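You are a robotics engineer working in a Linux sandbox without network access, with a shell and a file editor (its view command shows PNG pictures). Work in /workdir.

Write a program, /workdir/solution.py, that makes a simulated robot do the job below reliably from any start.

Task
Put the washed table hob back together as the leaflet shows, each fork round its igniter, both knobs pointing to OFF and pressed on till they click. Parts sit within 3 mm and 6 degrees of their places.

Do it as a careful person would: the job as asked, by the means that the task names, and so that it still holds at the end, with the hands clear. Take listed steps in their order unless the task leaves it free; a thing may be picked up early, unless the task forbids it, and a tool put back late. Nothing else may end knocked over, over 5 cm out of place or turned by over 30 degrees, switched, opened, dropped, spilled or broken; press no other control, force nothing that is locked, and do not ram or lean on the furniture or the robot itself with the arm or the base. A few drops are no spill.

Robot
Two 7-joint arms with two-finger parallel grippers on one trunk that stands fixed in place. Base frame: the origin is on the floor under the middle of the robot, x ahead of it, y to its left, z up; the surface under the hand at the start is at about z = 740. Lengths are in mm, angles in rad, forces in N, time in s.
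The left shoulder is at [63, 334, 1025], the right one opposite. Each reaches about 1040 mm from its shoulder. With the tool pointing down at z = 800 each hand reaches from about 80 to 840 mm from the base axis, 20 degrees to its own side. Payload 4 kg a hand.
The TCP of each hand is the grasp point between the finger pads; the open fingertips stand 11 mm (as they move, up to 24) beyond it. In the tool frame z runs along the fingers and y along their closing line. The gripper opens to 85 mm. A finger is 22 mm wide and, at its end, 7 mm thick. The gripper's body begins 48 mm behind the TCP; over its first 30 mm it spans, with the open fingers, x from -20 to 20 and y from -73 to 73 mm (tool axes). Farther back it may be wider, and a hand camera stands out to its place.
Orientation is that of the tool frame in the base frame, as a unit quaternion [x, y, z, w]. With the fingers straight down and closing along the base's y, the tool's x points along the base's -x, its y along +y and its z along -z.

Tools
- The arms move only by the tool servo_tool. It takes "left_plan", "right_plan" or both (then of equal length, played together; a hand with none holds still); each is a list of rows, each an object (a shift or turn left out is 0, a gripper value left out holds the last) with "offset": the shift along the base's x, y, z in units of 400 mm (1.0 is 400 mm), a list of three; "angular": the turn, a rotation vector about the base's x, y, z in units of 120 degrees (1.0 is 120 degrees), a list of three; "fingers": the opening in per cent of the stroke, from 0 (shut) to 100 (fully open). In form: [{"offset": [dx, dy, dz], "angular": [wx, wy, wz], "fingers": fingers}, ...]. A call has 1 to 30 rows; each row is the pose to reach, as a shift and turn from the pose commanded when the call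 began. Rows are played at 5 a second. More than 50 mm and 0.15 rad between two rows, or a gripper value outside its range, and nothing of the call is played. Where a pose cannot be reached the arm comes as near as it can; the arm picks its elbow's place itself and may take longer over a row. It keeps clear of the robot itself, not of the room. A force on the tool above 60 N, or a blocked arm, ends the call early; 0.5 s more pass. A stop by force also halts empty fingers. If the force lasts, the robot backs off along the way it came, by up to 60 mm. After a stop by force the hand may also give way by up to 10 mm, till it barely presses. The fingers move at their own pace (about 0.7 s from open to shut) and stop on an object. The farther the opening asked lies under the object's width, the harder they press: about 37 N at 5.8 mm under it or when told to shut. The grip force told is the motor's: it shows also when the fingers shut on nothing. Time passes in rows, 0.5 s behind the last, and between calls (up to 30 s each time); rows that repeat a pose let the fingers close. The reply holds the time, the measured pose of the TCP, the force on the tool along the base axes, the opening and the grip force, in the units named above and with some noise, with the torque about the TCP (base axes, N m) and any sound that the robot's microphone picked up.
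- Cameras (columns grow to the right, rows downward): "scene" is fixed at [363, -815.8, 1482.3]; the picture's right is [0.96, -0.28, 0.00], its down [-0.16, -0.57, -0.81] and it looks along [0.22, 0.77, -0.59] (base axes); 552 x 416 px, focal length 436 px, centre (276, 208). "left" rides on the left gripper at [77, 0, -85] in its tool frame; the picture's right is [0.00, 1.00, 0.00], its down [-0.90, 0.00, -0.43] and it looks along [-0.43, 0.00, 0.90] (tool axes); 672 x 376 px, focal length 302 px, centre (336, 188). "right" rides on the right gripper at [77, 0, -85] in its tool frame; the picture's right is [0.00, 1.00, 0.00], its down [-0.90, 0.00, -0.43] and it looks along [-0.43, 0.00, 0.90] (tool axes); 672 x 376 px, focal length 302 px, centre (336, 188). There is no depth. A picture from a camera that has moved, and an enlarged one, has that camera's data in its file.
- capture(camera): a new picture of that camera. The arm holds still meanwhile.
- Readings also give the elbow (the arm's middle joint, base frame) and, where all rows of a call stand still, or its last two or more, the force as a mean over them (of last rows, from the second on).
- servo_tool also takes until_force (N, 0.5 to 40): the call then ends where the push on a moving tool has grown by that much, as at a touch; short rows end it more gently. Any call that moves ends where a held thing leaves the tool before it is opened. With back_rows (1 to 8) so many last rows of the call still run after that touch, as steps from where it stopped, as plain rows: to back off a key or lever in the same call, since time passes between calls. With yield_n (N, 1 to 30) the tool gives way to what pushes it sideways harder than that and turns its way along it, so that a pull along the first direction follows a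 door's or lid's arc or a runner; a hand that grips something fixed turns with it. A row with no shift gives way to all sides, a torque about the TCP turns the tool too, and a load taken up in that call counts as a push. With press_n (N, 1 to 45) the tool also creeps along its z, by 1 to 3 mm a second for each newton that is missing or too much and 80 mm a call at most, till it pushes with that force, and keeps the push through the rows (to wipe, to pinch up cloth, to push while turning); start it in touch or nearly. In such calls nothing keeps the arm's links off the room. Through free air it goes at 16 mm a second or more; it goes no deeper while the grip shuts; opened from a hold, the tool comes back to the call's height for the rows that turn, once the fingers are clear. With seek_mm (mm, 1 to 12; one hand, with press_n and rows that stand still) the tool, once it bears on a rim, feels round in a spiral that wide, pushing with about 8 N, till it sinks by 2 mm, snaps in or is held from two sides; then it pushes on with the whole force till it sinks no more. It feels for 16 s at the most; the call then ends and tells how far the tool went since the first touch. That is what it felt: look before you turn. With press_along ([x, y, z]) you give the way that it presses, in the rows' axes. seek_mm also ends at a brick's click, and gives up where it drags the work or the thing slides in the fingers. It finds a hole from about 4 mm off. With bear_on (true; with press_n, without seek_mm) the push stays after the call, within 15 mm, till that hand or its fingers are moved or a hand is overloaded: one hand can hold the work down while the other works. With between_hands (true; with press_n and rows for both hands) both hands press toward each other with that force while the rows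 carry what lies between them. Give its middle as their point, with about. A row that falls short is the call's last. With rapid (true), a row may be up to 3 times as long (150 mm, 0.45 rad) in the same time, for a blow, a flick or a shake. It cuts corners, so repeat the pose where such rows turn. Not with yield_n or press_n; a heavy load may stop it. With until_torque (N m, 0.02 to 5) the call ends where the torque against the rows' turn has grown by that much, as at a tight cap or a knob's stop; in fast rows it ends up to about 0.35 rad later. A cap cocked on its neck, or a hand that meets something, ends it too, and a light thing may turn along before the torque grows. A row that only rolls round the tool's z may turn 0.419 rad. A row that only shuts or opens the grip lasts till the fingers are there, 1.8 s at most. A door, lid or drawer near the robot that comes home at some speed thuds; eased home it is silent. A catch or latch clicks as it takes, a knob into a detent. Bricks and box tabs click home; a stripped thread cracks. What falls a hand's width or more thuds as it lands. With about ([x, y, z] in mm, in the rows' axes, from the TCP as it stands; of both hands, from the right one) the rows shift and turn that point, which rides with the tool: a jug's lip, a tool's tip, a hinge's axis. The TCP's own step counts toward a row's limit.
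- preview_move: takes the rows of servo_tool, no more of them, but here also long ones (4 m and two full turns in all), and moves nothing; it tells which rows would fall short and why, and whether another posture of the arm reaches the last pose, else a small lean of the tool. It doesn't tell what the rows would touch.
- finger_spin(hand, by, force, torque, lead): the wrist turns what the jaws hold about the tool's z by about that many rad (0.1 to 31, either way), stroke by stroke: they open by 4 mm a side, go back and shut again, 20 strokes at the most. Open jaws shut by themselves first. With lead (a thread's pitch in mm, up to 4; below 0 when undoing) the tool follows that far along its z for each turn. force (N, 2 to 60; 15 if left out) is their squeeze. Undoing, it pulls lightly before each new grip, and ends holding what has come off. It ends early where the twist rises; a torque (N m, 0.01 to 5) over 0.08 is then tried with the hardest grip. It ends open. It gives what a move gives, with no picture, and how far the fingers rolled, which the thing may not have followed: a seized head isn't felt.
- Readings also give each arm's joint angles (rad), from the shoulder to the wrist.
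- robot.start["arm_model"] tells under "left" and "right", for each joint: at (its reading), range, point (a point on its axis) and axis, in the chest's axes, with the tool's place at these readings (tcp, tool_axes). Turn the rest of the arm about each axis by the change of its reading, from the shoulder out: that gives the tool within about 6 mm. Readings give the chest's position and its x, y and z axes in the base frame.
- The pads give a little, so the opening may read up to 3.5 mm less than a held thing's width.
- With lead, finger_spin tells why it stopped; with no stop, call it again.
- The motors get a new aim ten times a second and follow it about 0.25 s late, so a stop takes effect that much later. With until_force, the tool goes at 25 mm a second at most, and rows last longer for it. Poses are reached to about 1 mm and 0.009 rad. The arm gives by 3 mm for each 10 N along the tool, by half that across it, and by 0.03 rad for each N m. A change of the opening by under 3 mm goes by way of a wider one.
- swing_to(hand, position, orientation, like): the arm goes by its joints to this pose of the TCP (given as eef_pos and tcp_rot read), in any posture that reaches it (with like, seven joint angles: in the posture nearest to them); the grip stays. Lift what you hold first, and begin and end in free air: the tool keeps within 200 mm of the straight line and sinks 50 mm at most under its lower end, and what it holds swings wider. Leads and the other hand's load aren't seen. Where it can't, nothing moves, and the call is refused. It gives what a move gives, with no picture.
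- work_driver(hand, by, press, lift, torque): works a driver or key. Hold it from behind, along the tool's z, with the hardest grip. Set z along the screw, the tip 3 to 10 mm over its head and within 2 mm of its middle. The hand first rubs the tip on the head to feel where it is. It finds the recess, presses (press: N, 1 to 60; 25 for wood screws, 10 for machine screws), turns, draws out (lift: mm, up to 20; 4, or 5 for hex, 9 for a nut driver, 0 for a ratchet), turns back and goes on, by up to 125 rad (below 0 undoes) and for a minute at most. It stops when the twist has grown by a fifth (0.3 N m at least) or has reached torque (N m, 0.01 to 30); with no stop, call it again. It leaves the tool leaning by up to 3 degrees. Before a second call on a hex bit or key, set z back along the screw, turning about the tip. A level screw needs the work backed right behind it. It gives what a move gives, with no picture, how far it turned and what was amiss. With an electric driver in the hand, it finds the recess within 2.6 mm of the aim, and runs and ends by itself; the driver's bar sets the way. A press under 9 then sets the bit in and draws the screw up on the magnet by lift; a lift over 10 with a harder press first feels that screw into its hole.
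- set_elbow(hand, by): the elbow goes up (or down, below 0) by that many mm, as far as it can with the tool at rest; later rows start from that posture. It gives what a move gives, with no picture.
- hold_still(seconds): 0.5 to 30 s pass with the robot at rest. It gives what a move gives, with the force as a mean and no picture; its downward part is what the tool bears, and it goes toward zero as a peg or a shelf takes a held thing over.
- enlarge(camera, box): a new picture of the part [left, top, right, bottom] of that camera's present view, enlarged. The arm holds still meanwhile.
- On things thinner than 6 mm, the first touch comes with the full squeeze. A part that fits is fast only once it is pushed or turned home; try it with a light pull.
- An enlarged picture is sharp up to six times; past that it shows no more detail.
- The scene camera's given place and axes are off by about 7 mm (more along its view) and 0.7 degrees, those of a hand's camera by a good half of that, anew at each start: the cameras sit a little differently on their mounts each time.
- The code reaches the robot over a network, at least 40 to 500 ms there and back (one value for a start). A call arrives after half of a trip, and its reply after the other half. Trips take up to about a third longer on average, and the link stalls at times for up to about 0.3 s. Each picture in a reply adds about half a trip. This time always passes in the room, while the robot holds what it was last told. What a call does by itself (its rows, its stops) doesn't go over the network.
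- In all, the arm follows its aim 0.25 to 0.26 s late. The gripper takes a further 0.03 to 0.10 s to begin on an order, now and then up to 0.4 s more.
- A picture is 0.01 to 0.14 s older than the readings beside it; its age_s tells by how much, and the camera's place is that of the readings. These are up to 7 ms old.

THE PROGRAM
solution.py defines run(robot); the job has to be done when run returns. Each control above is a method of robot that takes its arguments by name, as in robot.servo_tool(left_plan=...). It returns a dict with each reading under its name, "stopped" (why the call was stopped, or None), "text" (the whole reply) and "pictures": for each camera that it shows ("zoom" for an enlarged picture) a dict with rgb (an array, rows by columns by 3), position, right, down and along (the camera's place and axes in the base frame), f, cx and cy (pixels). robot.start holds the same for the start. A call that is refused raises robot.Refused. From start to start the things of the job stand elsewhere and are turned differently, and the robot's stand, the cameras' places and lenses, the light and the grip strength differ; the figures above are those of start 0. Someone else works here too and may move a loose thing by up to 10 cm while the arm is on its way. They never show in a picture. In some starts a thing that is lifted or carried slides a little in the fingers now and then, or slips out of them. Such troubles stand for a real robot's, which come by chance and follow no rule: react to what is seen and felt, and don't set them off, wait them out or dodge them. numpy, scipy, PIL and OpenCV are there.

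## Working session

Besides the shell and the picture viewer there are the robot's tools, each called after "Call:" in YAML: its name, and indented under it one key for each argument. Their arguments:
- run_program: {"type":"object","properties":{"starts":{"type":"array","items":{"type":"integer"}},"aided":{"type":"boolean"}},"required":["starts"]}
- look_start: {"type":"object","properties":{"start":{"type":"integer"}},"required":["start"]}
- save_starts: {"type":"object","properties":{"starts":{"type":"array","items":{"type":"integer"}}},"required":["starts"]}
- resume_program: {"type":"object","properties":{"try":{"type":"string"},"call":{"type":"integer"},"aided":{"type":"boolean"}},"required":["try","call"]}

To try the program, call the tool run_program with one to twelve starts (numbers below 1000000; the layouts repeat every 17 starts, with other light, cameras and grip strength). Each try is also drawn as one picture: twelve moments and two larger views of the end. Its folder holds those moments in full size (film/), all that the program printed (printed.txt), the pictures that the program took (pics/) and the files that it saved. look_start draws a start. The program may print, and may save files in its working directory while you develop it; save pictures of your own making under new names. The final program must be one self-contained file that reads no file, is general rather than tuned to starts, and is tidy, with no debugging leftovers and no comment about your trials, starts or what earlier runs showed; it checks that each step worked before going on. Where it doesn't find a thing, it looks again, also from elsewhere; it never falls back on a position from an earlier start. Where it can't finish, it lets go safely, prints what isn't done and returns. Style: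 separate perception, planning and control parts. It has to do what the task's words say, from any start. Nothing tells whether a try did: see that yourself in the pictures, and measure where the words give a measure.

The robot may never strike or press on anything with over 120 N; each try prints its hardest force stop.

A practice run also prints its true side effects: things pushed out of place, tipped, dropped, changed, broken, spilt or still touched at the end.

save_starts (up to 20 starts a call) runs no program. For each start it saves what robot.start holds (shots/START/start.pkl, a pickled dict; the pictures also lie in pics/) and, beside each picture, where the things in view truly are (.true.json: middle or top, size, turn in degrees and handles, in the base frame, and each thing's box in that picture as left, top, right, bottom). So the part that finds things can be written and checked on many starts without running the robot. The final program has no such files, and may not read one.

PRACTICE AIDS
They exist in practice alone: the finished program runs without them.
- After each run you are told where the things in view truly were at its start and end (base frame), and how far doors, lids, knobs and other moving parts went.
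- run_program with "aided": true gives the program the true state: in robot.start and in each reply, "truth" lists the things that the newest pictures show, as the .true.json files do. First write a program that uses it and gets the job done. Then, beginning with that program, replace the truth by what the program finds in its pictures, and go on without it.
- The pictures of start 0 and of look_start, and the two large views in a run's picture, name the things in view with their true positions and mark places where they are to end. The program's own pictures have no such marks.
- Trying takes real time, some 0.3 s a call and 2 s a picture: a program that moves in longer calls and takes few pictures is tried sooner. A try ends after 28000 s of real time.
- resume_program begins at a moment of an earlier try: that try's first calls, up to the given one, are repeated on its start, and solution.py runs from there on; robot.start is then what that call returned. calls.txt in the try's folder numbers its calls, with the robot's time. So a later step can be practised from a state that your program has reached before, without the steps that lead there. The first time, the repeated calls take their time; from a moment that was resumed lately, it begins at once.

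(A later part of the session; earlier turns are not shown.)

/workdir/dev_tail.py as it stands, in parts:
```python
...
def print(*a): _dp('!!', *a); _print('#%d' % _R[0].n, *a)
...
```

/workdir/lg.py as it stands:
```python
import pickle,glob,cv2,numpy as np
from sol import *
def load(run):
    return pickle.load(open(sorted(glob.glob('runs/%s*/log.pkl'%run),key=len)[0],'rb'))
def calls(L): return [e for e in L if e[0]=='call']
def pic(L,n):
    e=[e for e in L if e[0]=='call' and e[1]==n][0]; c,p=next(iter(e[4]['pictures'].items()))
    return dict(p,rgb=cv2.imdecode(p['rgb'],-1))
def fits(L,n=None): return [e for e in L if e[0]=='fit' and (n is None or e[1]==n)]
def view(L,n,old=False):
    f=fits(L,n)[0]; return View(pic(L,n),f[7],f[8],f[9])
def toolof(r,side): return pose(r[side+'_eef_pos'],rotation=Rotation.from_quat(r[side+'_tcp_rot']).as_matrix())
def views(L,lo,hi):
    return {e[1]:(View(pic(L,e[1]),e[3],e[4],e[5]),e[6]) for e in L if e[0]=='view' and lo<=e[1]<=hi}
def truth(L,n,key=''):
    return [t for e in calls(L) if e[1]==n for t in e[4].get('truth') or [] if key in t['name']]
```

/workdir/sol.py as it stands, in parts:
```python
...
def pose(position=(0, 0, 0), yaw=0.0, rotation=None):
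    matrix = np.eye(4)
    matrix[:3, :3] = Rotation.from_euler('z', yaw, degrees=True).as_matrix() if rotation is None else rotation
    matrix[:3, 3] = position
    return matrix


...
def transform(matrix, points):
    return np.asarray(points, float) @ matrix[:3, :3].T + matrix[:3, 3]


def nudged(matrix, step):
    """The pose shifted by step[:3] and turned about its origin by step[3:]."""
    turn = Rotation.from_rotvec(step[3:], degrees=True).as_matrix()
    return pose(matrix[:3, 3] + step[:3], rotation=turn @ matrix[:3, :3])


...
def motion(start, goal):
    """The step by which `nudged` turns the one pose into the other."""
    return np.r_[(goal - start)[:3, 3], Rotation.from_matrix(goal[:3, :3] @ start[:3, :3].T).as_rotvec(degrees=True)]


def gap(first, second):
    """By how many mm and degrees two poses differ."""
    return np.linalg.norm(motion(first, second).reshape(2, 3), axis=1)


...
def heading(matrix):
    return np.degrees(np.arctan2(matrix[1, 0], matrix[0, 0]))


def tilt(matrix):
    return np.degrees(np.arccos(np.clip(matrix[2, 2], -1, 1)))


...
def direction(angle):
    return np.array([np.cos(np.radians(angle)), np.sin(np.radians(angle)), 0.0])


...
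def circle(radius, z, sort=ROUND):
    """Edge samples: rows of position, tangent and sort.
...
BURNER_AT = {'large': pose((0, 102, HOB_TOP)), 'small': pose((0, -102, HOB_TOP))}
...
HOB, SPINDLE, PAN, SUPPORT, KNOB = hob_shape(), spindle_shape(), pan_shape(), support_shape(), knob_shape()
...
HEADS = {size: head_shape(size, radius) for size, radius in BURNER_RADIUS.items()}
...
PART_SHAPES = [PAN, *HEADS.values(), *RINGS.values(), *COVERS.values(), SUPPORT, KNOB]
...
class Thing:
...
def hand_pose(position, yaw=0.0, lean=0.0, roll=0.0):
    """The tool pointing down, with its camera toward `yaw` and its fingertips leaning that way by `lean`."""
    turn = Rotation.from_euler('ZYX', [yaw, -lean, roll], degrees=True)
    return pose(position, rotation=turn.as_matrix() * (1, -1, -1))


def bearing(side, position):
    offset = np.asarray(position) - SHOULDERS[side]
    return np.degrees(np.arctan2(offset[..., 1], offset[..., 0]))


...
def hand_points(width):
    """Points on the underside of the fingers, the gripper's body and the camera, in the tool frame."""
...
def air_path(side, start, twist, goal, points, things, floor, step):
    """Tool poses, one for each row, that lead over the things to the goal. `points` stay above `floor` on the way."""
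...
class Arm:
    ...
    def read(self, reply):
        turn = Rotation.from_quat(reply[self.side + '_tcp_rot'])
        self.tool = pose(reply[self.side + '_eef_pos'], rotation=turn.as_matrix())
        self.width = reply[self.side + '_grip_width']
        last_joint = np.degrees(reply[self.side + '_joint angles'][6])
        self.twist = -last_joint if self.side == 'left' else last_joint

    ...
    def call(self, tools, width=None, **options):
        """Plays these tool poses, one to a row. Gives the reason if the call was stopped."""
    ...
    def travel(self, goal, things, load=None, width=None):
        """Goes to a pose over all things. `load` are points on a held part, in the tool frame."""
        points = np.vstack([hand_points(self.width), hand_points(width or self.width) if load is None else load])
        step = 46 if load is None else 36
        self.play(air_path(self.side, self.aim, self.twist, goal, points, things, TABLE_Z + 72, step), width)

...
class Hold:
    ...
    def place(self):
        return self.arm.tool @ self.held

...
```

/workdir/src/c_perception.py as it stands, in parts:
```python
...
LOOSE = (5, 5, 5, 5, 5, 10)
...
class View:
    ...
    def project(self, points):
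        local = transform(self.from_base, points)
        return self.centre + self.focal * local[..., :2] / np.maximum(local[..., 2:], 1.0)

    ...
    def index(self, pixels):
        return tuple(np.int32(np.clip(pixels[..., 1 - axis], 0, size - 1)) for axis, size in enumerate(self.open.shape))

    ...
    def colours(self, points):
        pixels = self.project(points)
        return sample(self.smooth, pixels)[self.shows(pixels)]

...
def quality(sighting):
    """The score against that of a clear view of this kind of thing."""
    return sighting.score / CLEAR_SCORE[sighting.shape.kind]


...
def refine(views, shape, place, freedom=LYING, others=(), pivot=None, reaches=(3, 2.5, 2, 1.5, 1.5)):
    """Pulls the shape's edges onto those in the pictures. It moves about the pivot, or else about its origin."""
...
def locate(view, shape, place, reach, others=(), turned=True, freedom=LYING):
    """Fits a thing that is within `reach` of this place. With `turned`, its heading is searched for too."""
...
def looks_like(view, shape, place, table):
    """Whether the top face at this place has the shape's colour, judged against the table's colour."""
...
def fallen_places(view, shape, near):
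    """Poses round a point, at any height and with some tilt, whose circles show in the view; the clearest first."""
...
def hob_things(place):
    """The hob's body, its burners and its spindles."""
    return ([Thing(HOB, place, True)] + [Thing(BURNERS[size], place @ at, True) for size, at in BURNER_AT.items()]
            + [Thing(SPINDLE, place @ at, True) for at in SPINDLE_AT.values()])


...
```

View /workdir/v/a.png

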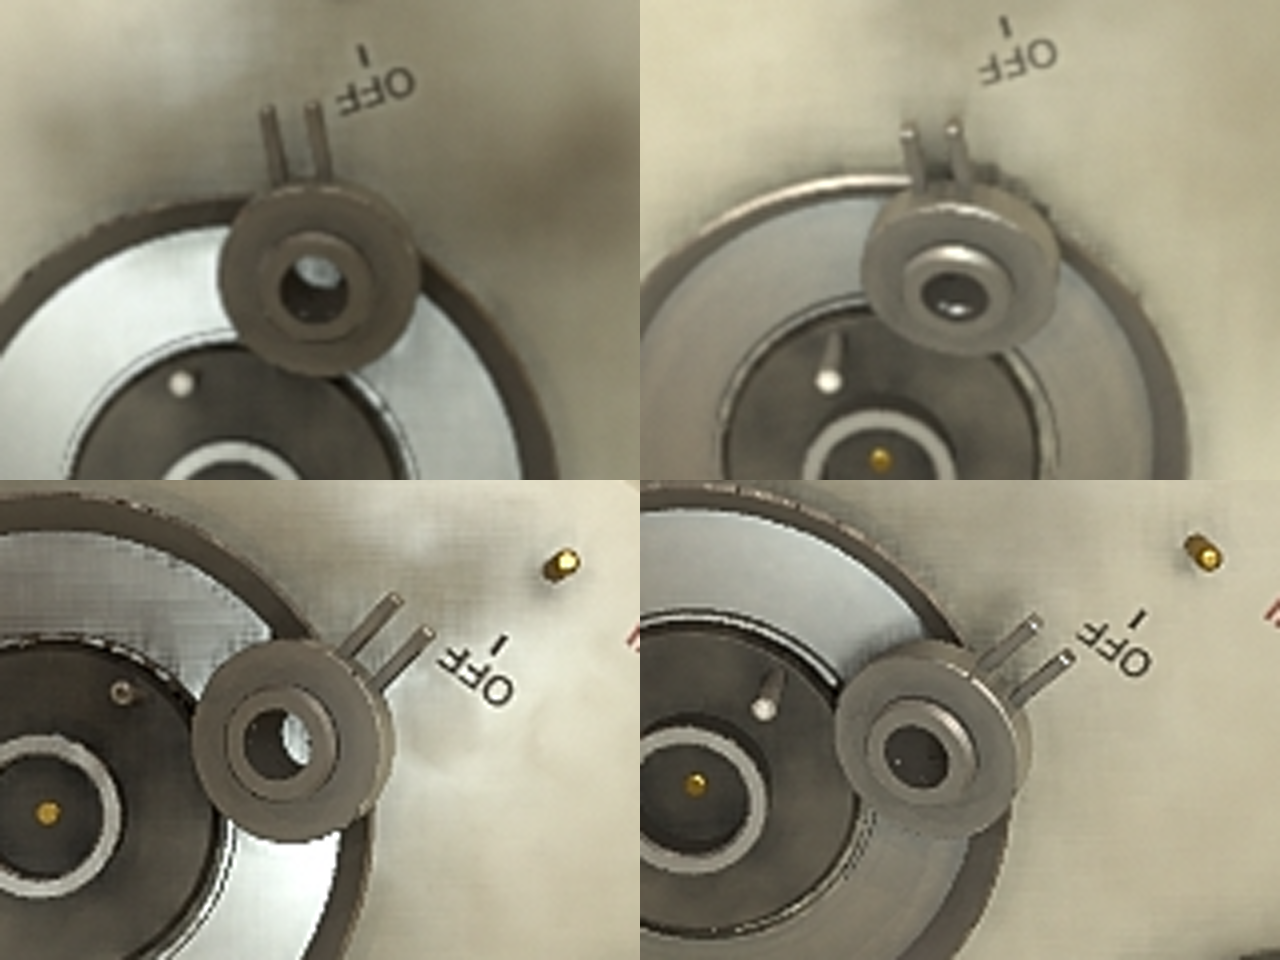

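```bash
cd /workdir && cat > t16.py <<'EOF'
from lg import *
from tv import *
import time
np.set_printoptions(suppress=True,precision=2)
L=load('024_start17'); V=list(views(L,165,176).values()); shape=HEADS['small']
hob=pose((745.6,139.7,740),-4.2); others=hob_things(hob)+[Thing(PAN,hob@BURNER_AT[s]) for s in BURNER_AT]
near=np.array([684,80,800.])
for k,(v,tab) in enumerate(V):
    t0=time.time(); P=fallen_places(v,shape,near); t1=time.time()-t0
    good=[(i,p) for i,p in enumerate(P) if np.linalg.norm(v.project(transform(p,(0,0,20)))-v.project(np.array([693,78,815.])))<12]
    print(k,len(P),'t%.1f'%t1,'near',[i for i,p in good][:12],'like',sum(looks_like(v,shape,p,tab) for i,p in good),len(good))
    p=good[0][1]; c=v.colours(transform(p,circle(.82*23,19)[:,:3])); r,g,b=np.log((np.median(c,0)+8)/(tab+8)); print('   light %.2f r-b %.2f'%((r+g+b)/3,r-b),tab,np.median(c,0))
    vs=[v,V[k-1 if k else 1][0]]; out=[]
    for i,p in good[:25]:
        f=locate(v,shape,p,4,others,freedom=LOOSE); f=refine(vs,shape,f.place,LOOSE,others,reaches=(6,4,3,2,1.5,1.5)); out.append((round(quality(f),2),i,f.place[:3,3].round(0),round(tilt(f.place)),round(heading(f.place)),looks_like(v,shape,f.place,tab)))
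    print('  ',sorted(out,key=lambda o:-o[0])[:3])
EOF
python3 t16.py
```

```text
0 794 t5.3 near [119, 138, 145, 154, 156, 158, 170, 172, 176, 180, 184, 186] like 106 106
   light -0.39 r-b -0.33 [138.8  113.45  74.26] [77.69 71.62 58.8 ]
   [(np.float64(0.46), 206, array([693.,  77., 782.]), 6, 6, np.True_), (np.float64(0.44), 156, array([687.,  76., 779.]), 19, 165, np.True_), (np.float64(0.43), 119, array([689.,  78., 779.]), 16, 167, np.True_)]
1 811 t5.0 near [164, 190, 191, 210, 211, 225, 226, 274, 295, 301, 313, 321] like 139 139
   light -0.04 r-b -0.41 [138.8  113.45  74.26] [109.25 104.96  90.88]
   [(np.float64(0.66), 364, array([693.,  70., 767.]), 22, -1, np.True_), (np.float64(0.59), 360, array([688.,  81., 798.]), 24, -81, np.True_), (np.float64(0.58), 343, array([688.,  81., 798.]), 23, 8, np.True_)]
2 794 t4.7 near [110, 127, 128, 134, 135, 136, 147, 148, 152, 158, 160, 162] like 105 105
   light -0.30 r-b -0.39 [158.1  128.02  83.03] [95.41 89.22 75.39]
   [(np.float64(0.7), 134, array([687.,  81., 798.]), 24, 168, np.True_), (np.float64(0.7), 136, array([688.,  81., 798.]), 23, 168, np.True_), (np.float64(0.7), 148, array([687.,  81., 798.]), 23, 168, np.True_)]
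3 817 t4.8 near [116, 130, 132, 146, 150, 160, 172, 176, 182, 185, 192, 206] like 127 127
   light -0.15 r-b -0.45 [158.1  128.02  83.03] [108.25 104.23  91.86]
   [(np.float64(0.75), 116, array([688.,  81., 798.]), 23, 170, np.True_), (np.float64(0.75), 182, array([688.,  81., 798.]), 24, 170, np.True_), (np.float64(0.74), 234, array([688.,  81., 798.]), 24, 170, np.True_)]
```

```bash
cd /workdir && for r in 24 19; do grep -B28 'search small flame cover (7' runs/024_start$r/dev.txt | grep -v 'misfit inspect.*0.   0.  ]' | cut -c1-150 | tail -12; grep -A12 'small flame cover .* last=True' runs/024_start$r/dev.txt | head -13 | cut -c1-150; echo; done; python3 st.py 024 | grep -v '^down 0'
```

```text
   #262 inspect    refine   pan support       q1.05 c0.82 d[0.1 0.1 -0.8] r[-0.1 -0.0 -0.0] (711.1 298.6 789.2 h134.5 t0.1)
      misfit inspect [0.59 0.01 0.27 0.06]
   => inspect pan support True
   #266 inspect    locate   drip pan          q1.18 c0.94 d[0.0 -0.4 0.0] r[0.0 0.0 0.0] (710.2 96.9 790.0 h-138.6 t0.0)
   #266 inspect    refine   drip pan          q1.12 c0.93 d[0.2 0.1 0.3] r[-0.1 0.6 0.0] (710.4 97.0 790.3 h-138.6 t0.6)
      misfit inspect [0.3 0.  0.  0. ]
      misfit inspect [0.35 0.   0.09 0.51]
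   => inspect drip pan True
   #266 inspect    locate   small flame cover q1.09 c1.00 d[-0.2 -0.5 0.0] r[0.0 0.0 0.0] (707.3 94.7 821.0 h29.4 t0.0)
   #266 inspect    refine   small flame cover q1.05 c1.00 d[0.3 0.0 -0.7] r[-0.2 -0.9 -0.0] (707.6 94.7 820.3 h29.4 t1.0)
      misfit inspect [0.97 0.   0.22 0.18]
!!    search small flame cover (707.3 94.5 820.7 h1.4 t2.6)
337s small flame cover left last=True cost 1.8 lean 5 from az5 d329 tw-80 to az-20 d690 tw49
   #179 took w47.5 F[-0.4, 1.2, -1.5]
   #182 watch      fit_held small flame cover q0.95 c0.83 d[0.2 -0.0 1.2] r[0.1 0.9 0.0] (686.7 83.0 846.1 h29.9 t1.1)
   #182 sight_base locate   small flame ring  q1.00 c0.83 d[0.0 0.3 0.0] r[0.0 0.0 -0.2] (709.7 95.1 816.0 h-19.9 t0.0)
   #185 lower short 1.0 off [-1.6 -0.1] F[2.5, 1.0, -0.6]
   #186 watch      fit_held small flame cover q0.97 c0.84 d[-0.3 -0.0 0.4] r[0.1 -0.2 0.0] (707.8 95.4 821.5 h29.4 t0.0)
      misfit  [0.98 0.   0.2  0.01]
   #189 inspect    locate   small flame cover q0.89 c1.00 d[-0.6 -0.2 0.0] r[0.0 0.0 -0.0] (707.5 95.2 821.0 h29.4 t0.0)
   #189 inspect    refine   small flame cover q0.89 c1.00 d[-0.3 -0.2 -0.5] r[0.5 -1.1 0.0] (707.2 95.0 820.5 h29.4 t1.2)
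      misfit inspect [0.95 0.   0.   0.  ]
      misfit inspect [1.07 0.   0.18 0.23]
   => inspect small flame cover True
   #192 confirm    locate   pan support       q1.02 c0.82 d[0.1 0.4 0.0] r[0.0 0.0 -0.3] (718.7 633.6 740.0 h-26.8 t0.0)

   #172 confirm    locate   small flame cover q0.92 c1.00 d[0.0 -0.3 0.0] r[0.0 0.0 -0.0] (381.3 -142.4 740.0 h-0.0 t0.0)
371s small flame cover left last=True cost 2.0 lean 10 from az-56 d568 tw-4 to az-27 d732 tw7
   #177 took w47.3 F[-0.2, 0.1, -1.3]
   #180 watch      fit_held small flame cover q0.94 c0.79 d[0.2 0.0 -1.4] r[-0.1 -1.9 -0.0] (690.5 9.0 849.2 h-19.5 t1.6)
   #180 sight_base locate   small flame ring  q1.03 c0.76 d[-0.4 0.3 0.0] r[0.0 0.0 0.1] (716.5 1.0 816.0 h-24.8 t0.0)
   #183 lower short -1.1 off [1.4 0.4] F[-1.8, -0.3, 1.0]
   #184 watch      fit_held small flame cover q0.98 c0.79 d[-0.0 0.1 -0.1] r[-0.0 -0.2 -0.0] (718.0 0.4 819.9 h-20.0 t0.4)
      misfit  [0.76 0.   0.35 0.09]
   #188 inspect    locate   small flame cover q0.87 c1.00 d[1.2 0.1 0.0] r[0.0 0.0 -0.0] (719.0 0.5 821.0 h-19.9 t0.0)
   #188 inspect    refine   small flame cover q0.99 c1.00 d[-0.8 0.3 -1.6] r[0.7 1.6 0.0] (718.2 0.8 819.4 h-19.9 t1.8)
      misfit inspect [0.75 0.   0.52 0.34]
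!!    search small flame cover (719.4 -0.1 819.1 h0.3 t5.5)
371s small flame cover left last=True cost 2.0 lean 10 from az-56 d568 tw-4 to az-27 d732 tw7
   #177 took w47.3 F[-0.2, 0.1, -1.3]
   #180 watch      fit_held small flame cover q0.94 c0.79 d[0.2 0.0 -1.4] r[-0.1 -1.9 -0.0] (690.5 9.0 849.2 h-19.5 t1.6)
   #180 sight_base locate   small flame ring  q1.03 c0.76 d[-0.4 0.3 0.0] r[0.0 0.0 0.1] (716.5 1.0 816.0 h-24.8 t0.0)
   #183 lower short -1.1 off [1.4 0.4] F[-1.8, -0.3, 1.0]
   #184 watch      fit_held small flame cover q0.98 c0.79 d[-0.0 0.1 -0.1] r[-0.0 -0.2 -0.0] (718.0 0.4 819.9 h-20.0 t0.4)
      misfit  [0.76 0.   0.35 0.09]
   #188 inspect    locate   small flame cover q0.87 c1.00 d[1.2 0.1 0.0] r[0.0 0.0 -0.0] (719.0 0.5 821.0 h-19.9 t0.0)
   #188 inspect    refine   small flame cover q0.99 c1.00 d[-0.8 0.3 -1.6] r[0.7 1.6 0.0] (718.2 0.8 819.4 h-19.9 t1.8)
      misfit inspect [1.02 0.   0.   0.  ]
      misfit inspect [0.75 0.   0.52 0.34]
!!    search small flame cover (719.4 -0.1 819.1 h0.3 t5.5)
      misfit inspect [1.16 0.   0.62 1.04]

024_start18 241 ('support', 'inspect') [0.92 0.02 0.01 0.13]
024_start18 279 ('support', 'review') [0.86 0.01 0.2  0.05]
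024_start19 188 ('cover', 'inspect') [1.02 0.   0.52 0.34]
024_start24 189 ('cover', 'inspect') [0.95 0.   0.18 0.23]
024_start24 264 ('cover', 'review') [1.07 0.   0.22 0.18]
024_start24 374 ('support', 'inspect') [0.88 0.09 0.14 0.15]
024_start24 382 ('support', 'review') [0.91 0.08 0.08 0.07]
024_start30 112 ('head', 'inspect') [0.4  0.47 0.97 0.24]
024_start30 245 ('pan', 'review') [0.18 0.   0.3  0.98]
drip pan [0.0, 3.2, 3.2, 3.3, 3.3, 3.4, 3.4, 3.4, 3.5, 3.7, 4.0, 4.4, 4.4, 4.8, 5.1, 5.4, 5.6, 5.6, 5.6, 5.8]
hob knob [11.7 12.  12.2]
large burner head [57.3  57.95 58.1 ]
large flame cover [59.  59.9 60. ]
large flame ring [57.1 57.4 58.1]
pan support [6.6, 6.7, 6.7, 6.7, 6.8, 6.8, 6.8, 6.8, 6.8, 6.8, 6.9, 6.9, 6.9, 7.0, 7.1, 7.2]
small burner head [ 0.1 45.7 46.2]
small flame cover [ 0.   47.85 48.2 ]
small flame ring [ 0.  45.8 46. ]
('cover', 'inspect') 24 med [0.42 0.   0.37 0.22] p90 [0.65 0.   0.52 0.38] q [0.84 0.86 0.91]
('cover', 'review') 11 med [0.42 0.   0.23 0.19] p90 [0.58 0.   0.35 0.27] q [0.94 0.98 1.05]
('head', 'inspect') 19 med [0.3  0.15 0.09 0.12] p90 [0.4  0.35 0.25 0.3 ] q [0.77 0.94 1.03]
('head', 'review') 3 med [0.17 0.06 0.16 0.11] p90 [0.36 0.09 0.18 0.22] q [0.95 0.98 1.11]
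('knob', 'inspect') 21 med [0.12 0.07 0.44 0.11] p90 [0.22 0.19 0.78 0.21] q [0.99 1.05 1.08]
('knob', 'review') 11 med [0.06 0.09 0.41 0.07] p90 [0.11 0.17 0.63 0.21] q [1.06 1.07 1.16]
('pan', 'inspect') 28 med [0.45 0.   0.12 0.11] p90 [0.66 0.   0.24 0.33] q [0.85 0.88 1.07]
('pan', 'review') 16 med [0.49 0.   0.15 0.34] p90 [0.73 0.   0.26 0.74] q [0.96 1.02 1.15]
('ring', 'inspect') 17 med [0.4  0.   0.29 0.16] p90 [0.61 0.   0.47 0.21] q [0.99 0.99 1.05]
('ring', 'review') 1 med [0.35 0.   0.69 0.27] p90 [0.35 0.   0.69 0.27] q [1.12 1.12 1.12]
('support', 'inspect') 22 med [0.4  0.04 0.16 0.09] p90 [0.77 0.14 0.29 0.17] q [0.99 1.   1.03]
('support', 'review') 9 med [0.37 0.08 0.2  0.09] p90 [0.87 0.13 0.23 0.14] q [0.98 0.98 1.02]
('cover', 'confirm') 19 [0.8  0.81 0.92]
('cover', 'watch') 37 [0.89 0.91 0.98]
('fixture', 'sight_base') 46 [0.58 0.85 0.93]
('head', 'confirm') 18 [0.66 0.77 0.98]
('head', 'sight_base') 14 [0.84 0.85 0.92]
('head', 'watch') 39 [0.56 0.67 0.78]
('knob', 'confirm') 14 [0.89 0.95 1.01]
('knob', 'watch') 14 [0.89 0.95 1.14]
('pan', 'confirm') 20 [0.9  0.91 1.03]
('pan', 'sight_base') 15 [0.94 0.97 1.02]
('pan', 'watch') 34 [0.74 0.79 0.87]
('ring', 'confirm') 15 [0.9  0.94 1.03]
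('ring', 'sight_base') 16 [0.94 0.96 1.02]
('ring', 'watch') 30 [0.79 0.89 0.99]
('support', 'confirm') 16 [0.91 0.93 0.99]
('support', 'watch') 37 [0.64 0.74 0.83]
down cover 19 med [0.61 0.   0.17 0.09] p90 [1.71 0.   0.35 0.16]
down head 23 med [0.63 0.08 0.21 0.12] p90 [0.84 0.33 2.29 0.21]
down pan 18 med [0.59 0.   0.07 0.22] p90 [0.84 0.   0.32 0.68]
down ring 16 med [0.45 0.   0.11 0.07] p90 [1.13 0.   0.3  0.26]
down support 21 med [0.72 0.03 0.11 0.12] p90 [1.36 0.1  0.19 0.24]
```

```bash
cd /workdir && cat > t17.py <<'EOF'
"""tracking error per kind of call: replays the aim"""
from lg import *
import sys,collections
np.set_printoptions(suppress=True,precision=2,linewidth=200)
S=collections.defaultdict(list)
for path in sorted(glob.glob('runs/02[34]*/log.pkl')):
    if 'start17' in path: continue
    L=pickle.load(open(path,'rb')); st=L[0][1]; aim={h:toolof(st,h) for h in ('left','right')}; tool=dict(aim); prev={h:np.zeros(6) for h in aim}
    for _,n,name,kw,r in calls(L):
        if name!='servo_tool': continue
        h='left' if 'left_plan' in kw else 'right'; rows=kw[h+'_plan']; step=np.r_[np.array(rows[-1]['offset'])*400,np.array(rows[-1]['angular'])*120]
        goal=nudged(aim[h],step); t=toolof(r,h); e=motion(goal,t); d=motion(tool[h],t); stop=r['stopped']
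        if not stop: aim[h]=t if 'press_n' in kw else goal
        elif "row's line" in stop: way=step[:3]; aim[h]=pose(way*(way@(t-goal)[:3,3])/(way@way+1e-9))@goal
        else: aim[h]=t
        o=direction(bearing(h,t[:3,3])); R=np.array([o,np.cross((0,0,1),o),(0,0,1)]); rot=lambda v:np.r_[R@v[:3],R@v[3:]]
        f=rows[0].get('fingers'); size=np.linalg.norm(step[:3])
        kind='shut' if f==0 else 'open' if f and size<4 else 'feel%s%s'%('-hold' if r[h+'_gripper_force']>5 else '','-stop' if stop else '') if 'until_force' in kw else 'move'+('-hold' if r[h+'_gripper_force']>5 else '') if not stop and 'press_n' not in kw else 'other'
        S[kind].append(np.r_[rot(e),rot(d),rot(prev[h])]); prev[h]=e; tool[h]=t
for k,v in S.items():
    v=np.array(v); mad=lambda x:1.48*np.median(abs(x-np.median(x,0)),0)
    print('%-15s n%4d err med'%(k,len(v)),np.median(v[:,:6],0),'sd',mad(v[:,:6]),'corr',np.array([np.corrcoef(v[:,i],v[:,12+i])[0,1] for i in (0,1,3,4,5)]))
    if k in('shut','open'): print('      change sd',mad(v[:,6:12]))
EOF
python3 t17.py
```

```text
move            n1216 err med [ 0.04  0.09 -0.01  0.    0.06  0.  ] sd [1.32 1.48 0.92 0.24 0.25 0.26] corr [0.78 0.83 0.67 0.81 0.84]
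feel-stop       n  24 err med [-0.26 -0.39  1.35  0.    0.08 -0.06] sd [0.55 0.37 0.21 0.15 0.13 0.11] corr [0.35 0.48 0.96 0.92 0.98]
shut            n 154 err med [-0.02 -0.07  0.16  0.03  0.01 -0.  ] sd [1.33 1.   0.54 0.28 0.2  0.29] corr [0.99 0.98 0.89 0.96 0.93]
      change sd [0.08 0.11 0.15 0.04 0.03 0.  ]
move-hold       n 583 err med [-0.09 -0.09 -0.15 -0.02  0.08 -0.02] sd [1.74 1.4  0.86 0.26 0.27 0.28] corr [0.86 0.86 0.7  0.76 0.83]
feel-hold-stop  n 110 err med [ 0.22 -0.1   3.23 -0.04  0.1  -0.03] sd [1.46 1.19 1.42 0.25 0.22 0.3 ] corr [0.84 0.84 0.93 0.92 0.98]
open            n 130 err med [ 0.12 -0.17  0.1  -0.01  0.05  0.  ] sd [1.27 0.99 0.3  0.21 0.21 0.27] corr [0.2  0.41 0.87 0.9  0.1 ]
      change sd [0.37 0.32 0.3  0.   0.   0.  ]
feel            n 130 err med [ 0.05 -0.12 -0.09  0.    0.08  0.01] sd [1.56 1.33 0.68 0.31 0.25 0.3 ] corr [0.83 0.88 0.99 0.98 0.99]
other           n  10 err med [ -0.15   2.35 -10.3   -0.12  -0.15   0.13] sd [4.15 5.7  4.74 0.31 0.34 0.66] corr [ 0.47  0.44  0.69 -0.19 -0.78]
feel-hold       n  53 err med [ 0.17 -0.09  2.58  0.04  0.02  0.07] sd [1.12 1.11 1.72 0.29 0.36 0.28] corr [0.79 0.85 0.9  0.87 0.95]
```

```bash
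cd /workdir && cat > t18.py <<'EOF'
from lg import *
import sys,collections
np.set_printoptions(suppress=True,precision=1,linewidth=200,sign=' ')
L=load(sys.argv[1]); st=L[0][1]; aim={h:toolof(st,h) for h in ('left','right')}; seen=set()
for _,n,name,kw,r in calls(L):
    if name!='servo_tool': continue
    h='left' if 'left_plan' in kw else 'right'; rows=kw[h+'_plan']; step=np.r_[np.array(rows[-1]['offset'])*400,np.array(rows[-1]['angular'])*120]
    goal=nudged(aim[h],step); t=toolof(r,h); e=motion(goal,t); stop=r['stopped']
    if not stop: aim[h]=t if 'press_n' in kw else goal
    elif "row's line" in stop: way=step[:3]; aim[h]=pose(way*(way@(t-goal)[:3,3])/(way@way+1e-9))@goal
    else: aim[h]=t
    if h==sys.argv[2] and int(sys.argv[3])<=n<=int(sys.argv[4]): print(n,len(rows),e[:3],(e[3:]*10).round().astype(int),'F' if 'until_force' in kw else '',rows[0].get('fingers') is not None and round(rows[0]['fingers']) or '',(stop or '')[-30:],r[h+'_force'][:2])
    if stop: seen.add(stop[stop.index(':'):])
print(seen)
EOF
python3 t18.py 024_start24 left 1 135
```

```text
3 22 [-0.5 -0.4 -0. ] [ 1 -1 -1]  100  [0.6, -0.5]
4 4 [ 0.  -0.5 -0.4] [ 1  1  0]  100  [-0.1, 0.8]
6 6 [ 0.4 -0.1 -0.9] [ 1  1  3]  100  [0.3, 0.1]
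8 9 [-2.3  1.9  0.3] [-1 -1  0]  100  [0.6, 0.1]
9 2 [-1.2  0.7  0.4] [-1 -2 -1]    [0.0, 1.0]
29 9 [ 1.   1.  -0.7] [ 2  1  3]  100  [0.2, -0.8]
30 2 [ 1.5  1.4 -1. ] [-1 -1  2]    [0.6, 0.8]
32 16 [-0.   0.1  0. ] [ 0  1  1]  100  [-0.5, 0.9]
34 21 [-0.4 -0.9  0.2] [-1 -1  0]  100  [-0.2, 0.2]
35 7 [-0.4 -0.6  0.4] [ 0 -2  0]  100  [0.5, 0.1]
37 15 [-1.3  0.5 -0. ] [ 1 -2  1]  100  [-0.1, -0.4]
39 9 [-0.4 -1.3 -2.1] [-3  0 -2]  14  [0.2, -0.3]
40 2 [ 0.  -0.7 -2.3] [ 0  2 -2]    [0.2, 0.4]
42 4 [-0.9 -0.  -1.5] [ 0  2 -2]    [-0.6, -0.3]
43 7 [ 0.1  0.4 -1. ] [ 0  2 -2] F  , as far along as the tool got [-0.2, 0.3]
44 2 [ 0.2  0.   0.2] [ 1  2 -1]    [0.0, -0.3]
45 4 [-0.2  1.4  0.2] [-2  4  1]    [0.4, -1.0]
46 2 [ 0.1  0.7  0.5] [ 0  2 -1]    [-0.3, -0.3]
47 16 [ 0.6 -0.1 -2.5] [ 0  4  0]    [0.6, -0.7]
48 2 [ 0.9  0.1 -1.4] [-2  2  1]    [0.3, 0.4]
50 3 [ 1.5  0.6 -0.7] [ 1  3  0]    [1.1, 0.2]
51 11 [-0.1 -1.3  0.7] [ 1  3  0] F   [-0.7, -0.1]
53 2 [-0.1 -1.6  0.7] [ 0  2  0]  10  [-0.3, -0.3]
54 4 [-0.2 -1.1 -0.2] [ 0  2  0]    [-0.6, 0.3]
55 2 [-0.5 -0.7 -0.1] [ 1  1  0]    [1.0, -0.3]
57 14 [-0.7 -2.4 -0.4] [ 3  3 -1]  14  [0.2, -0.3]
59 4 [-1.8 -0.3 -0.8] [ 3  3 -1]    [0.7, 0.1]
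60 7 [-0.3 -0.3  1.2] [ 3  3 -1] F  , as far along as the tool got [0.8, -0.1]
61 2 [ 0.1 -0.3  0.3] [ 2  0  1]    [0.6, 0.4]
62 4 [ 0.1 -0.6  0.5] [ 3  2  2]    [-0.4, -0.3]
63 15 [-1.   0.2 -0.1] [ 1  3 -1]    [0.0, -0.4]
65 3 [-1.7 -0.  -0.9] [ 0  2  0]    [0.6, 0.5]
66 11 [ 0.3  0.2  2.3] [ 1  2  1] F  , as far along as the tool got [-0.5, -0.1]
68 2 [-0.1 -0.1 -0.2] [ 1  2  1]  10  [0.0, -0.4]
69 4 [-1.2  1.3 -0.3] [ 0  2  0]    [0.5, -0.9]
70 2 [-0.8  1.2 -0.3] [ 0  2  2]    [0.1, -1.0]
72 12 [-0.3  2.2  0.8] [-2  0 -2]  89  [0.5, 0.5]
74 4 [-1.   0.5  1.2] [-2  1  2]    [-0.3, 0.6]
75 10 [ 0.  -0.1  0.3] [-2  1  2] F   [0.3, -0.1]
76 2 [-0.1 -0.   0.3] [-1  1  2]    [0.2, 0.0]
77 4 [ 0.1 -1.3  0.3] [-1  1  2]    [0.5, 0.3]
78 2 [ 0.8 -0.7  0.2] [ 1  1  1]    [-1.2, -0.3]
79 12 [-0.2  0.  -0.2] [ 1  5 -1]    [0.5, -1.2]
81 3 [-1.6  1.5 -0.4] [-1  2 -1]    [0.9, -0.4]
82 2 [-1.5  1.9 -0.1] [ 0  4  0]    [0.3, 0.4]
83 11 [-0.8  0.3  9.1] [ 0  4  0] F  , as far along as the tool got [-1.2, 1.0]
85 2 [-2.1  0.4  0.4] [ 0  2  0]    [0.1, -0.2]
86 3 [-0.9  0.8 -0. ] [-3  3 -1]    [0.4, 0.3]
87 11 [-0.4  0.8  3. ] [-3  2 -1] F  , as far along as the tool got [-0.3, -0.2]
89 2 [ 0.6  1.4  0. ] [-3  2 -1]  82  [-0.4, 0.4]
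90 5 [-0.   1.6  0. ] [-3  2 -1]    [0.1, 0.2]
92 11 [-2.8 -0.8  0.1] [ 0  3  2]  75  [-0.4, 0.3]
93 2 [-2.  -0.8  0.2] [ 0  5  1]    [-0.9, -0.8]
95 4 [-0.8  1.  -0.2] [ 0  5  1]    [0.1, -0.6]
96 2 [-0.8  1.4  0.6] [ 0  6  0]    [-0.2, -0.6]
97 10 [-0.5  1.5 -0.3] [ 0  6  0] F   [-0.8, 0.8]
98 2 [-1.5  1.3 -0.2] [ 2  3  0]    [0.9, -0.3]
99 4 [ 0.8  0.9  0.9] [ 2  3  0]    [-0.4, -1.0]
100 13 [-1.1  0.4  2.5] [-4  2 -3]    [0.4, -0.3]
101 2 [-1.5  1.   1.2] [-5  0 -1]    [-1.0, 0.0]
103 3 [-1.4 -1.4 -0.5] [-1  1 -2]    [-0.1, 0.7]
104 2 [-0.7 -0.2 -0.1] [ 2  0  0]    [-0.2, -0.2]
105 11 [-0.3 -0.6  8.7] [ 0  0  0] F  , as far along as the tool got [-1.0, -0.5]
107 2 [-0.3  1.1 -0.2] [ 0  0  0]    [-0.3, -0.1]
108 2 [-0.5  1.3 -0.4] [ 0  0  1]    [-0.3, 0.3]
109 3 [ 0.1  0.3 -0. ] [-2  1  2]    [-0.2, -0.2]
110 11 [ 0.1 -0.1  8.2] [-2  1  3] F  , as far along as the tool got [-0.3, -1.7]
111 3 [ 0.5  0.5 -7.8] [-2 -1  5]   d pose is now the measured one [1.6, 0.3]
113 2 [-0.1  0.  -1. ] [ 0  0  0]  68  [-0.6, -0.2]
114 5 [ 0.8 -1.   0.4] [ 0  0  0]    [-0.1, 0.5]
116 10 [-1.  -0.1  1.4] [-1 -1 -1]  89  [-0.4, 0.0]
118 4 [-0.6 -0.3 -0.5] [-1 -1 -1]    [0.1, 0.0]
119 7 [-0.5 -0.1 -0. ] [-1  1  0] F   [0.7, -0.2]
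120 2 [-0.4 -0.2  0.3] [-1  1  0]    [-0.2, -0.2]
121 4 [ 0.   0.7  1. ] [-1  1  0]    [-0.5, 0.9]
122 12 [ 0.1 -1.4 -0.8] [ 2 -3  0]    [-0.5, 0.0]
124 3 [ 0.7 -2.8  0.4] [ 1 -2  0]    [0.9, -0.5]
125 2 [ 1.8 -1.9  0.6] [-1  1  1]    [-1.4, 0.7]
126 11 [ 0.1 -0.3  4.4] [-1  1  1] F  , as far along as the tool got [0.2, 0.3]
128 2 [ 1.3 -0.1  0.4] [-1  1  1]    [0.1, -0.3]
129 2 [ 0.9  0.6  0.8] [ 1 -1  1]    [-0.2, -0.5]
130 3 [ 0.1 -0.3  0.1] [ 0 -2  1]    [-0.6, 0.0]
131 11 [-0.3  0.   2.8] [ 0 -3  2] F   [0.7, 0.0]
133 2 [-0.3  0.3  1.1] [-1 -2  2]  81  [-0.4, 1.0]
134 4 [ 0.1 -1.  -0.4] [ 0 -3  2]    [0.0, -0.7]
{": the force on the tool changed by as much as was asked; the commanded pose now lies on the row's line, as far along as the tool got", ': it sank and bears again, or is held from two sides; the commanded pose is now the measured one'}
```

```bash
cd /workdir && cat > t19.py <<'EOF'
from lg import *
import sys,collections
np.set_printoptions(suppress=True,precision=1,linewidth=250,sign=' ')
for path in sorted(glob.glob('runs/02[34]*/log.pkl')):
  L=pickle.load(open(path,'rb')); st=L[0][1]; aim={h:toolof(st,h) for h in ('left','right')}; E=collections.defaultdict(list)
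  for _,n,name,kw,r in calls(L):
    if name!='servo_tool': continue
    h='left' if 'left_plan' in kw else 'right'; rows=kw[h+'_plan']; step=np.r_[np.array(rows[-1]['offset'])*400,np.array(rows[-1]['angular'])*120]
    goal=nudged(aim[h],step); t=toolof(r,h); e=motion(goal,t); stop=r['stopped']
    if not stop: aim[h]=t if 'press_n' in kw else goal
    elif "row's line" in stop: way=step[:3]; aim[h]=pose(way*(way@(t-goal)[:3,3])/(way@way+1e-9))@goal
    else: aim[h]=t
    if not stop and 'until_force' not in kw: E[h].append(np.r_[n,e])
  for h,v in E.items():
    v=np.array(v); print(path.split('/')[1][4:],h[0],'sd %.2f'%(1.48*np.median(abs(np.diff(v[:,1:3],axis=0)))/1.41),' '.join('%d:%s'%(c[0,0],np.median(c[:,1:4],0)) for c in np.array_split(v,max(len(v)//22,1))))
EOF
python3 t19.py
```

```text
start12 r sd 0.61 1:[-1.  -0.5 -0.2] 83:[-2.1 -0.9 -0.5] 136:[-3.2  1.5  0.4] 215:[-2.9  2.8 -0.7] 252:[-2.2  4.5 -0. ] 320:[-2.6  4.7  0.1]
start12 l sd 0.55 3:[-0.3 -0.4  0. ] 72:[ 0.8  1.6  0.3] 165:[ 2.1  2.2 -0.2] 253:[ 0.4  2.9 -0.2]
start14 r sd 0.42 1:[ 0.3 -0.1  0.2] 165:[ 0.3 -0.1  0.2]
start14 l sd 0.42 3:[-0.3 -0.2  0.2] 61:[ 0.3 -0.3 -0. ] 116:[ 1.2 -0.5  0. ] 180:[ 1.8 -0.7 -0.2] 233:[ 2.5 -0.4  0.1]
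start16 r sd 0.53 1:[-1.3 -0.5 -0.3]
start16 l sd 0.60 3:[ 0.1 -0.4 -0. ] 75:[ 0.8 -1.1 -0.2] 120:[ 0.5 -1.2  0. ] 163:[ 2.  -2.7  0.2] 215:[ 1.8 -2.9 -0. ]
start9 r sd 0.65 1:[-0.4 -0.5 -0.2] 78:[-0.5 -1.8 -0.7]
start9 l sd 0.62 3:[ 0.1 -0.1 -0.4] 90:[-0.9 -0.7 -0.1] 134:[ 0.3 -1.3  0.1] 177:[-0.  -1.1 -0.5] 252:[ 0.1 -1.3 -0.5]
start17 r sd 0.42 1:[ 0.1  0.3  0. ]
start17 l sd 0.63 3:[-0.1 -0.1  0.1] 61:[-68.8 296.1  65.2] 93:[-35.9 563.   -0.2] 147:[-99.2 684.1   0.3]
start18 r sd 0.48 1:[ 0.  -0.3  0.1] 188:[-0.2  0.6  0.2]
start18 l sd 0.56 3:[-1.   0.1  0.1] 56:[-1.1  1.  -0.1] 106:[-1.7  0.5 -0.2] 144:[-1.4 -0.1 -0.1] 179:[-0.8  0.1  0. ] 258:[-0.9  1.1  0.2]
start19 r sd 0.85 1:[-0.2  0.6  0.3] 97:[-1.   1.5 -1.5] 258:[-1.3  1.8 -0.6]
start19 l sd 0.78 3:[-0.1 -0.2 -0.7] 72:[-0.9 -0.2  0. ] 123:[-0.9 -0.1 -0.3] 158:[-3.8 -1.1  0.1] 195:[-3.7 -1.7 -0.2] 244:[-2.7 -2.5  0.4] 313:[ 0.4 -2.   0.3]
start21 r sd 0.63 1:[-0.7 -0.1 -0. ] 87:[-1.9 -0.3 -0.1] 191:[-0.9  0.7  0.1]
start21 l sd 0.54 3:[ 0.2  0.1  0.3] 76:[ 1.1  1.8  0.7] 150:[ 1.1  1.4  0.6]
start24 r sd 0.84 1:[ 0.7  1.1 -0.1]
start24 l sd 0.71 3:[-0.1 -0.  -0.1] 57:[-0.7  0.1 -0. ] 93:[-0.4 -0.   0.3] 129:[ 0.1 -0.3  0. ] 165:[ 1.8 -0.8 -0.2] 198:[ 0.9 -0.3 -0.7] 254:[ 0.9  0.9  0.1] 291:[ 0.7  1.5 -0.5] 323:[ 1.3  0.4 -0.6] 358:[ 2.4  0.7  0.4]
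start28 r sd 0.72 1:[ 0.2  0.1  0.2] 99:[ 1.2  0.7  1.1] 156:[ 2.1  0.1  1.2] 256:[ 0.8  0.2  1. ]
start28 l sd 0.60 3:[-0.8  0.1  0.4] 52:[-2.4  1.8 -0.9] 144:[-0.4  2.6  0.4] 203:[ 0.7  1.   0.2]
start30 r sd 0.63 1:[-0.5  0.4 -0.4] 106:[ 1.3  0.5  0. ] 198:[ 1.8  0.1 -0. ]
start30 l sd 0.62 3:[-0.3 -0.   0. ] 77:[ 1.3 -2.3 -0.5] 153:[ 2.4 -0.9  0.1]
start32 r sd 0.73 1:[ 1.  -0.4 -0.1] 205:[ 2.6 -0.2 -0.4]
start32 l sd 0.65 3:[ 0.1 -0.3 -0.1] 74:[ 0.3  0.  -4.7] 110:[-0.9  1.7  0.8] 144:[-0.9  0.6 -0.4] 181:[-0.6  1.8  0.6]
```

```bash
cd /workdir && cat > t20.py <<'EOF'
from lg import *
import sys,collections
np.set_printoptions(suppress=True,precision=2,linewidth=250,sign=' ')
S=collections.defaultdict(list); J=collections.defaultdict(list); C=collections.defaultdict(list)
for path in [p for r in sys.argv[1:] for p in sorted(glob.glob('runs/%s*/log.pkl'%r))]:
  if '024_start17' in path: continue
  L=pickle.load(open(path,'rb')); st=L[0][1]; aim={h:toolof(st,h) for h in ('left','right')}; segs={h:[[]] for h in aim}; ends={h:[] for h in aim}
  for _,n,name,kw,r in calls(L):
    if name=='swing_to': h=kw['hand']; aim[h]=toolof(r,h); segs[h].append([]); ends[h].append(('swing',0,0)); continue
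    if name!='servo_tool': continue
    h='left' if 'left_plan' in kw else 'right'; rows=kw[h+'_plan']; step=np.r_[np.array(rows[-1]['offset'])*400,np.array(rows[-1]['angular'])*120]
    goal=nudged(aim[h],step); t=toolof(r,h); e=motion(goal,t); stop=r['stopped']; size=np.linalg.norm(step[:3]); f=rows[0].get('fingers')
    if not stop: aim[h]=t if 'press_n' in kw else goal
    elif "row's line" in stop: way=step[:3]; aim[h]=pose(way*(way@(t-goal)[:3,3])/(way@way+1e-9))@goal
    else: aim[h]=t
    kind='shut' if f==0 else 'open' if f and size<4 else 'feel'+('-hold' if r[h+'_gripper_force']>5 else '')+('-stop' if stop else '') if 'until_force' in kw else 'other' if stop or 'press_n' in kw else 'move %s'%('<8' if size<8 else '<35' if size<35 else '<80' if size<80 else 'long')
    segs[h][-1].append((kind,e))
    if stop or 'press_n' in kw: segs[h].append([]); ends[h].append((kind,e,r[h+'_force']))
  for h in segs:
    B=[]
    for s in segs[h]:
        free=[i for i,(k,e) in enumerate(s) if k.startswith('move')]; B.append(np.mean([s[i][1] for i in free],0) if len(free)>=5 else None)
        if len(free)>=5:
            res=[e-np.mean([s[j][1] for j in free if j!=i],0) for i,(k,e) in enumerate(s)]
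            for i,(k,e) in enumerate(s):
                S[k].append(res[i])
                if i: C[k].append(np.c_[res[i][:2],res[i-1][:2]])
    for a,b,(k,e,F) in zip(B,B[1:],ends[h]):
        if a is not None and b is not None and k!='swing': J[k].append(np.r_[b-a,(e-a)[:2]])
mad=lambda x:1.48*np.median(abs(x-np.median(x,0)),0)
for k,v in sorted(S.items()): v=np.array(v); c=np.vstack(C[k]); print('%-15s n%4d med'%(k,len(v)),np.median(v,0),'sd',mad(v),'corr %.2f'%np.corrcoef(c.T)[0,1])
for k,v in J.items(): v=np.array(v); print('jump',k,len(v),np.median(v,0),mad(v),'slope on err at stop',np.polyfit(v[:,6:8].ravel(),v[:,:2].ravel(),1))
EOF
python3 t20.py 023 024
```

```text
feel            n 130 med [ 0.03 -0.07 -0.05 -0.01 -0.   -0.02] sd [ 0.5   0.56  0.58  0.15  0.14  0.15] corr 0.23
feel-hold       n  53 med [ 0.29 -0.13  2.76  0.04  0.01 -0.  ] sd [ 0.69  0.7   2.03  0.19  0.19  0.16] corr 0.31
feel-hold-stop  n  86 med [ 0.22 -0.13  3.45 -0.02  0.03  0.02] sd [ 0.58  0.59  1.22  0.14  0.2   0.14] corr 0.11
feel-stop       n  22 med [-0.18 -0.29  1.38  0.01  0.06 -0.04] sd [ 0.32  0.42  0.34  0.1   0.13  0.16] corr 0.11
move <35        n 357 med [ 0.09 -0.07 -0.   -0.01  0.01 -0.  ] sd [ 0.71  0.76  0.77  0.18  0.15  0.15] corr 0.39
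move <8         n 341 med [ 0.04  0.05  0.08 -0.01  0.01  0.01] sd [ 0.9   0.87  0.96  0.2   0.16  0.15] corr 0.82
move <80        n 419 med [ 0.06  0.03  0.05 -0.    0.    0.01] sd [ 0.74  0.78  0.89  0.19  0.15  0.16] corr 0.38
move long       n 592 med [-0.08 -0.04 -0.04  0.01 -0.   -0.  ] sd [ 0.93  0.98  0.88  0.18  0.17  0.16] corr 0.05
open            n 124 med [ 0.14 -0.17  0.09  0.   -0.    0.02] sd [ 0.61  0.65  0.67  0.15  0.15  0.11] corr 0.78
other           n   3 med [-124.35   82.15  -18.46   -0.37   -0.19   -2.95] sd [ 46.62  91.17   0.94   0.02   0.12  11.61] corr -0.03
shut            n 144 med [ 0.1  -0.06  0.28 -0.01 -0.01 -0.01] sd [ 0.56  0.56  0.56  0.18  0.13  0.13] corr 0.93
jump feel-hold-stop 69 [ 0.16  0.17 -0.1   0.    0.    0.02  0.18 -0.15] [ 0.77  0.77  0.63  0.16  0.14  0.12  0.52  0.56] slope on err at stop [ 0.74  0.08]
jump other 3 [  -0.4     1.64   -1.78   -0.11    0.12    0.12 -124.35   82.15] [  0.97   0.63   0.74   0.55   0.17   0.1   46.62  91.17] slope on err at stop [ 0.01  0.82]
jump feel-stop 13 [-0.52 -0.14 -0.24 -0.02  0.05 -0.05 -0.07 -0.15] [ 1.19  0.9   0.58  0.1   0.12  0.22  0.68  0.57] slope on err at stop [ 0.46 -0.13]
```

```bash
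cd /workdir && cat > t21.py <<'EOF'
from lg import *
import sys,collections
np.set_printoptions(suppress=True,precision=1,linewidth=250,sign=' ')
SH={s.name:s for s in PART_SHAPES}; D=collections.defaultdict(list)
for path in [p for r in sys.argv[1:] for p in sorted(glob.glob('runs/%s*/log.pkl'%r))]:
    L=pickle.load(open(path,'rb')); last=None; lastcalls=[]; k=0; C={e[1]:e for e in calls(L)}
    for e in L:
        if e[0]=='call': lastcalls=(lastcalls+[e[2]])[-4:]
        if e[0]=='fit': last=e; k=0
        if e[0]=='mis':
            k+=1; s=SH[e[2]]
            ctx='down' if last[2]=='fit_held' and last[1]==e[1] else None
            if last[2]=='refine' and k==2 and e[3]=='inspect': ctx='inspect' if last[1]==e[1] else 'review'
            if last[2]=='refine' and k==3 and e[3]=='inspect': ctx='search'
            if ctx:
                T=[t for t in C[e[1]][4].get('truth') or [] if t['name']==s.name and np.linalg.norm(np.array(t['centre'][:2])-e[6][:2,3])<20]
                ok=(abs(T[0]['centre'][2]-e[6][2,3]-s.height/2)<1.1 and T[0]['tilt']<=1) if T else True
                dz=(e[5]-e[6])[2,3]; D[s.kind,ctx,ok].append((dz,dz+np.radians(tilt(e[5]))*s.radius))
for k,v in sorted(D.items()): v=np.array(v); print(k,len(v),'dz',np.percentile(v[:,0],[0,50,100]),'top',np.percentile(v[:,1],[0,50,90,100]) if k[2] else np.sort(v[:,1]))
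EOF
python3 t21.py 023 024
```

```text
('cover', 'down', np.False_) 4 dz [-1.1 -0.9  3. ] top [-0.9 -0.9 -0.7  3.3]
('cover', 'down', True) 24 dz [-0.9 -0.3  0.6] top [-0.7 -0.1  0.3  0.6]
('cover', 'inspect', True) 25 dz [-2.1 -1.3 -0.4] top [-1.9 -0.8 -0.   0.1]
('cover', 'review', True) 36 dz [-1.1 -0.7  0.4] top [-0.8 -0.2  0.3  0.8]
('cover', 'search', True) 3 dz [-1.9 -0.8 -0.3] top [ 0.4  0.5  0.7  0.8]
('head', 'down', np.False_) 9 dz [ 0.6  6.6  7.6] top [  1.5   2.3   6.4   6.8   6.9   6.9   7.5   7.7  12.4]
('head', 'down', True) 22 dz [-0.6  0.3  1.6] top [-0.4  0.6  1.2  1.9]
('head', 'inspect', True) 23 dz [-0.3  0.2  2.9] top [ 0.1  0.4  1.   3.4]
('head', 'review', True) 13 dz [-1.5 -0.1  0.5] top [-1.3  0.3  0.9  1.4]
('head', 'search', True) 1 dz [ 0.6  0.6  0.6] top [ 0.9  0.9  0.9  0.9]
('knob', 'inspect', True) 22 dz [ 0.   1.4  2.5] top [ 0.2  1.6  2.7  3.3]
('knob', 'review', True) 27 dz [-0.8  0.9  2.1] top [-0.7  1.2  2.1  2.5]
('pan', 'down', np.False_) 2 dz [ 1.4  3.6  5.8] top [ 3.1  8.5]
('pan', 'down', True) 24 dz [-0.3  0.1  1. ] top [-0.1  0.4  1.4  2. ]
('pan', 'inspect', True) 24 dz [-0.9 -0.2  0.4] top [-0.9 -0.1  0.2  0.5]
('pan', 'review', True) 53 dz [-1. -0.  1.] top [-0.6  0.4  1.7  2.6]
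('ring', 'down', np.False_) 2 dz [ 1.1  2.1  3.1] top [ 2.   3.9]
('ring', 'down', True) 22 dz [-0.6  0.2  0.9] top [-0.2  0.4  0.9  1. ]
('ring', 'inspect', True) 22 dz [-2.1 -1.   0.1] top [-1.9 -0.7  0.1  0.6]
('ring', 'review', True) 8 dz [-2.1 -0.8 -0.6] top [-1.5 -0.6 -0.2 -0.1]
('support', 'down', True) 29 dz [-0.2  0.3  1.8] top [-0.1  0.6  1.6  2.4]
('support', 'inspect', True) 23 dz [-1.2 -0.2  0.3] top [-1.1  0.   0.3  0.5]
('support', 'review', True) 27 dz [-1.2 -0.5  0.3] top [-1.1 -0.4  0.   0.5]
```

```bash
cd /workdir && cat > x3.py <<'EOF'

def run(robot):
    arm = Arm.__new__(Arm); arm.robot, arm.side, arm.clicked = robot, 'left', False
    r = robot.hold_still(seconds=0.5); arm.read(r); arm.aim = arm.tool
    listen = arm.listen
    def show(reply):
        print({k: v for k, v in reply.items() if k not in ('text', 'truth', 'pictures') and not k.startswith(('left', 'right'))}); print(reply['text'][:420].replace('\n', ' | '), '...', reply['text'][-250:].replace('\n', ' | ')); return reply
    arm.listen = show
    goal = hand_pose((715, 160, 869), -30, 0, 36)
    arm.call(air_path('left', arm.aim, arm.twist, goal, hand_points(5), [], 830, 36) + [goal]); print('gap', gap(arm.tool, goal))
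    arm.listen = listen
    arm.call([pose((-20, 30, 0)) @ goal, pose((-40, 60, 0)) @ goal, pose((-60, 90, 0)) @ goal, pose((-60, 90, 0)) @ goal]); print('gap', motion(arm.aim, arm.tool).round(1))
    arm.aim = arm.tool
    rest = hand_pose((350, 480, 990), 25)
    arm.travel(rest, []); 
    for like in ([-27, 6, 0, 111, 0, 63, 0],):
        t0 = r['clock']
        try:
            r = robot.swing_to(hand='left', position=rest[:3, 3].tolist(), orientation=Rotation.from_matrix(rest[:3, :3]).as_quat().tolist(), like=np.radians(like).tolist())
            arm.read(r); print(np.degrees(r['left_joint angles']).round(), r['clock'], motion(rest, arm.tool).round(1)); show(r)
        except robot.Refused as e: print('refused', e)
EOF
cat sol.py x3.py > solution.py
```

```text
(no output)
```

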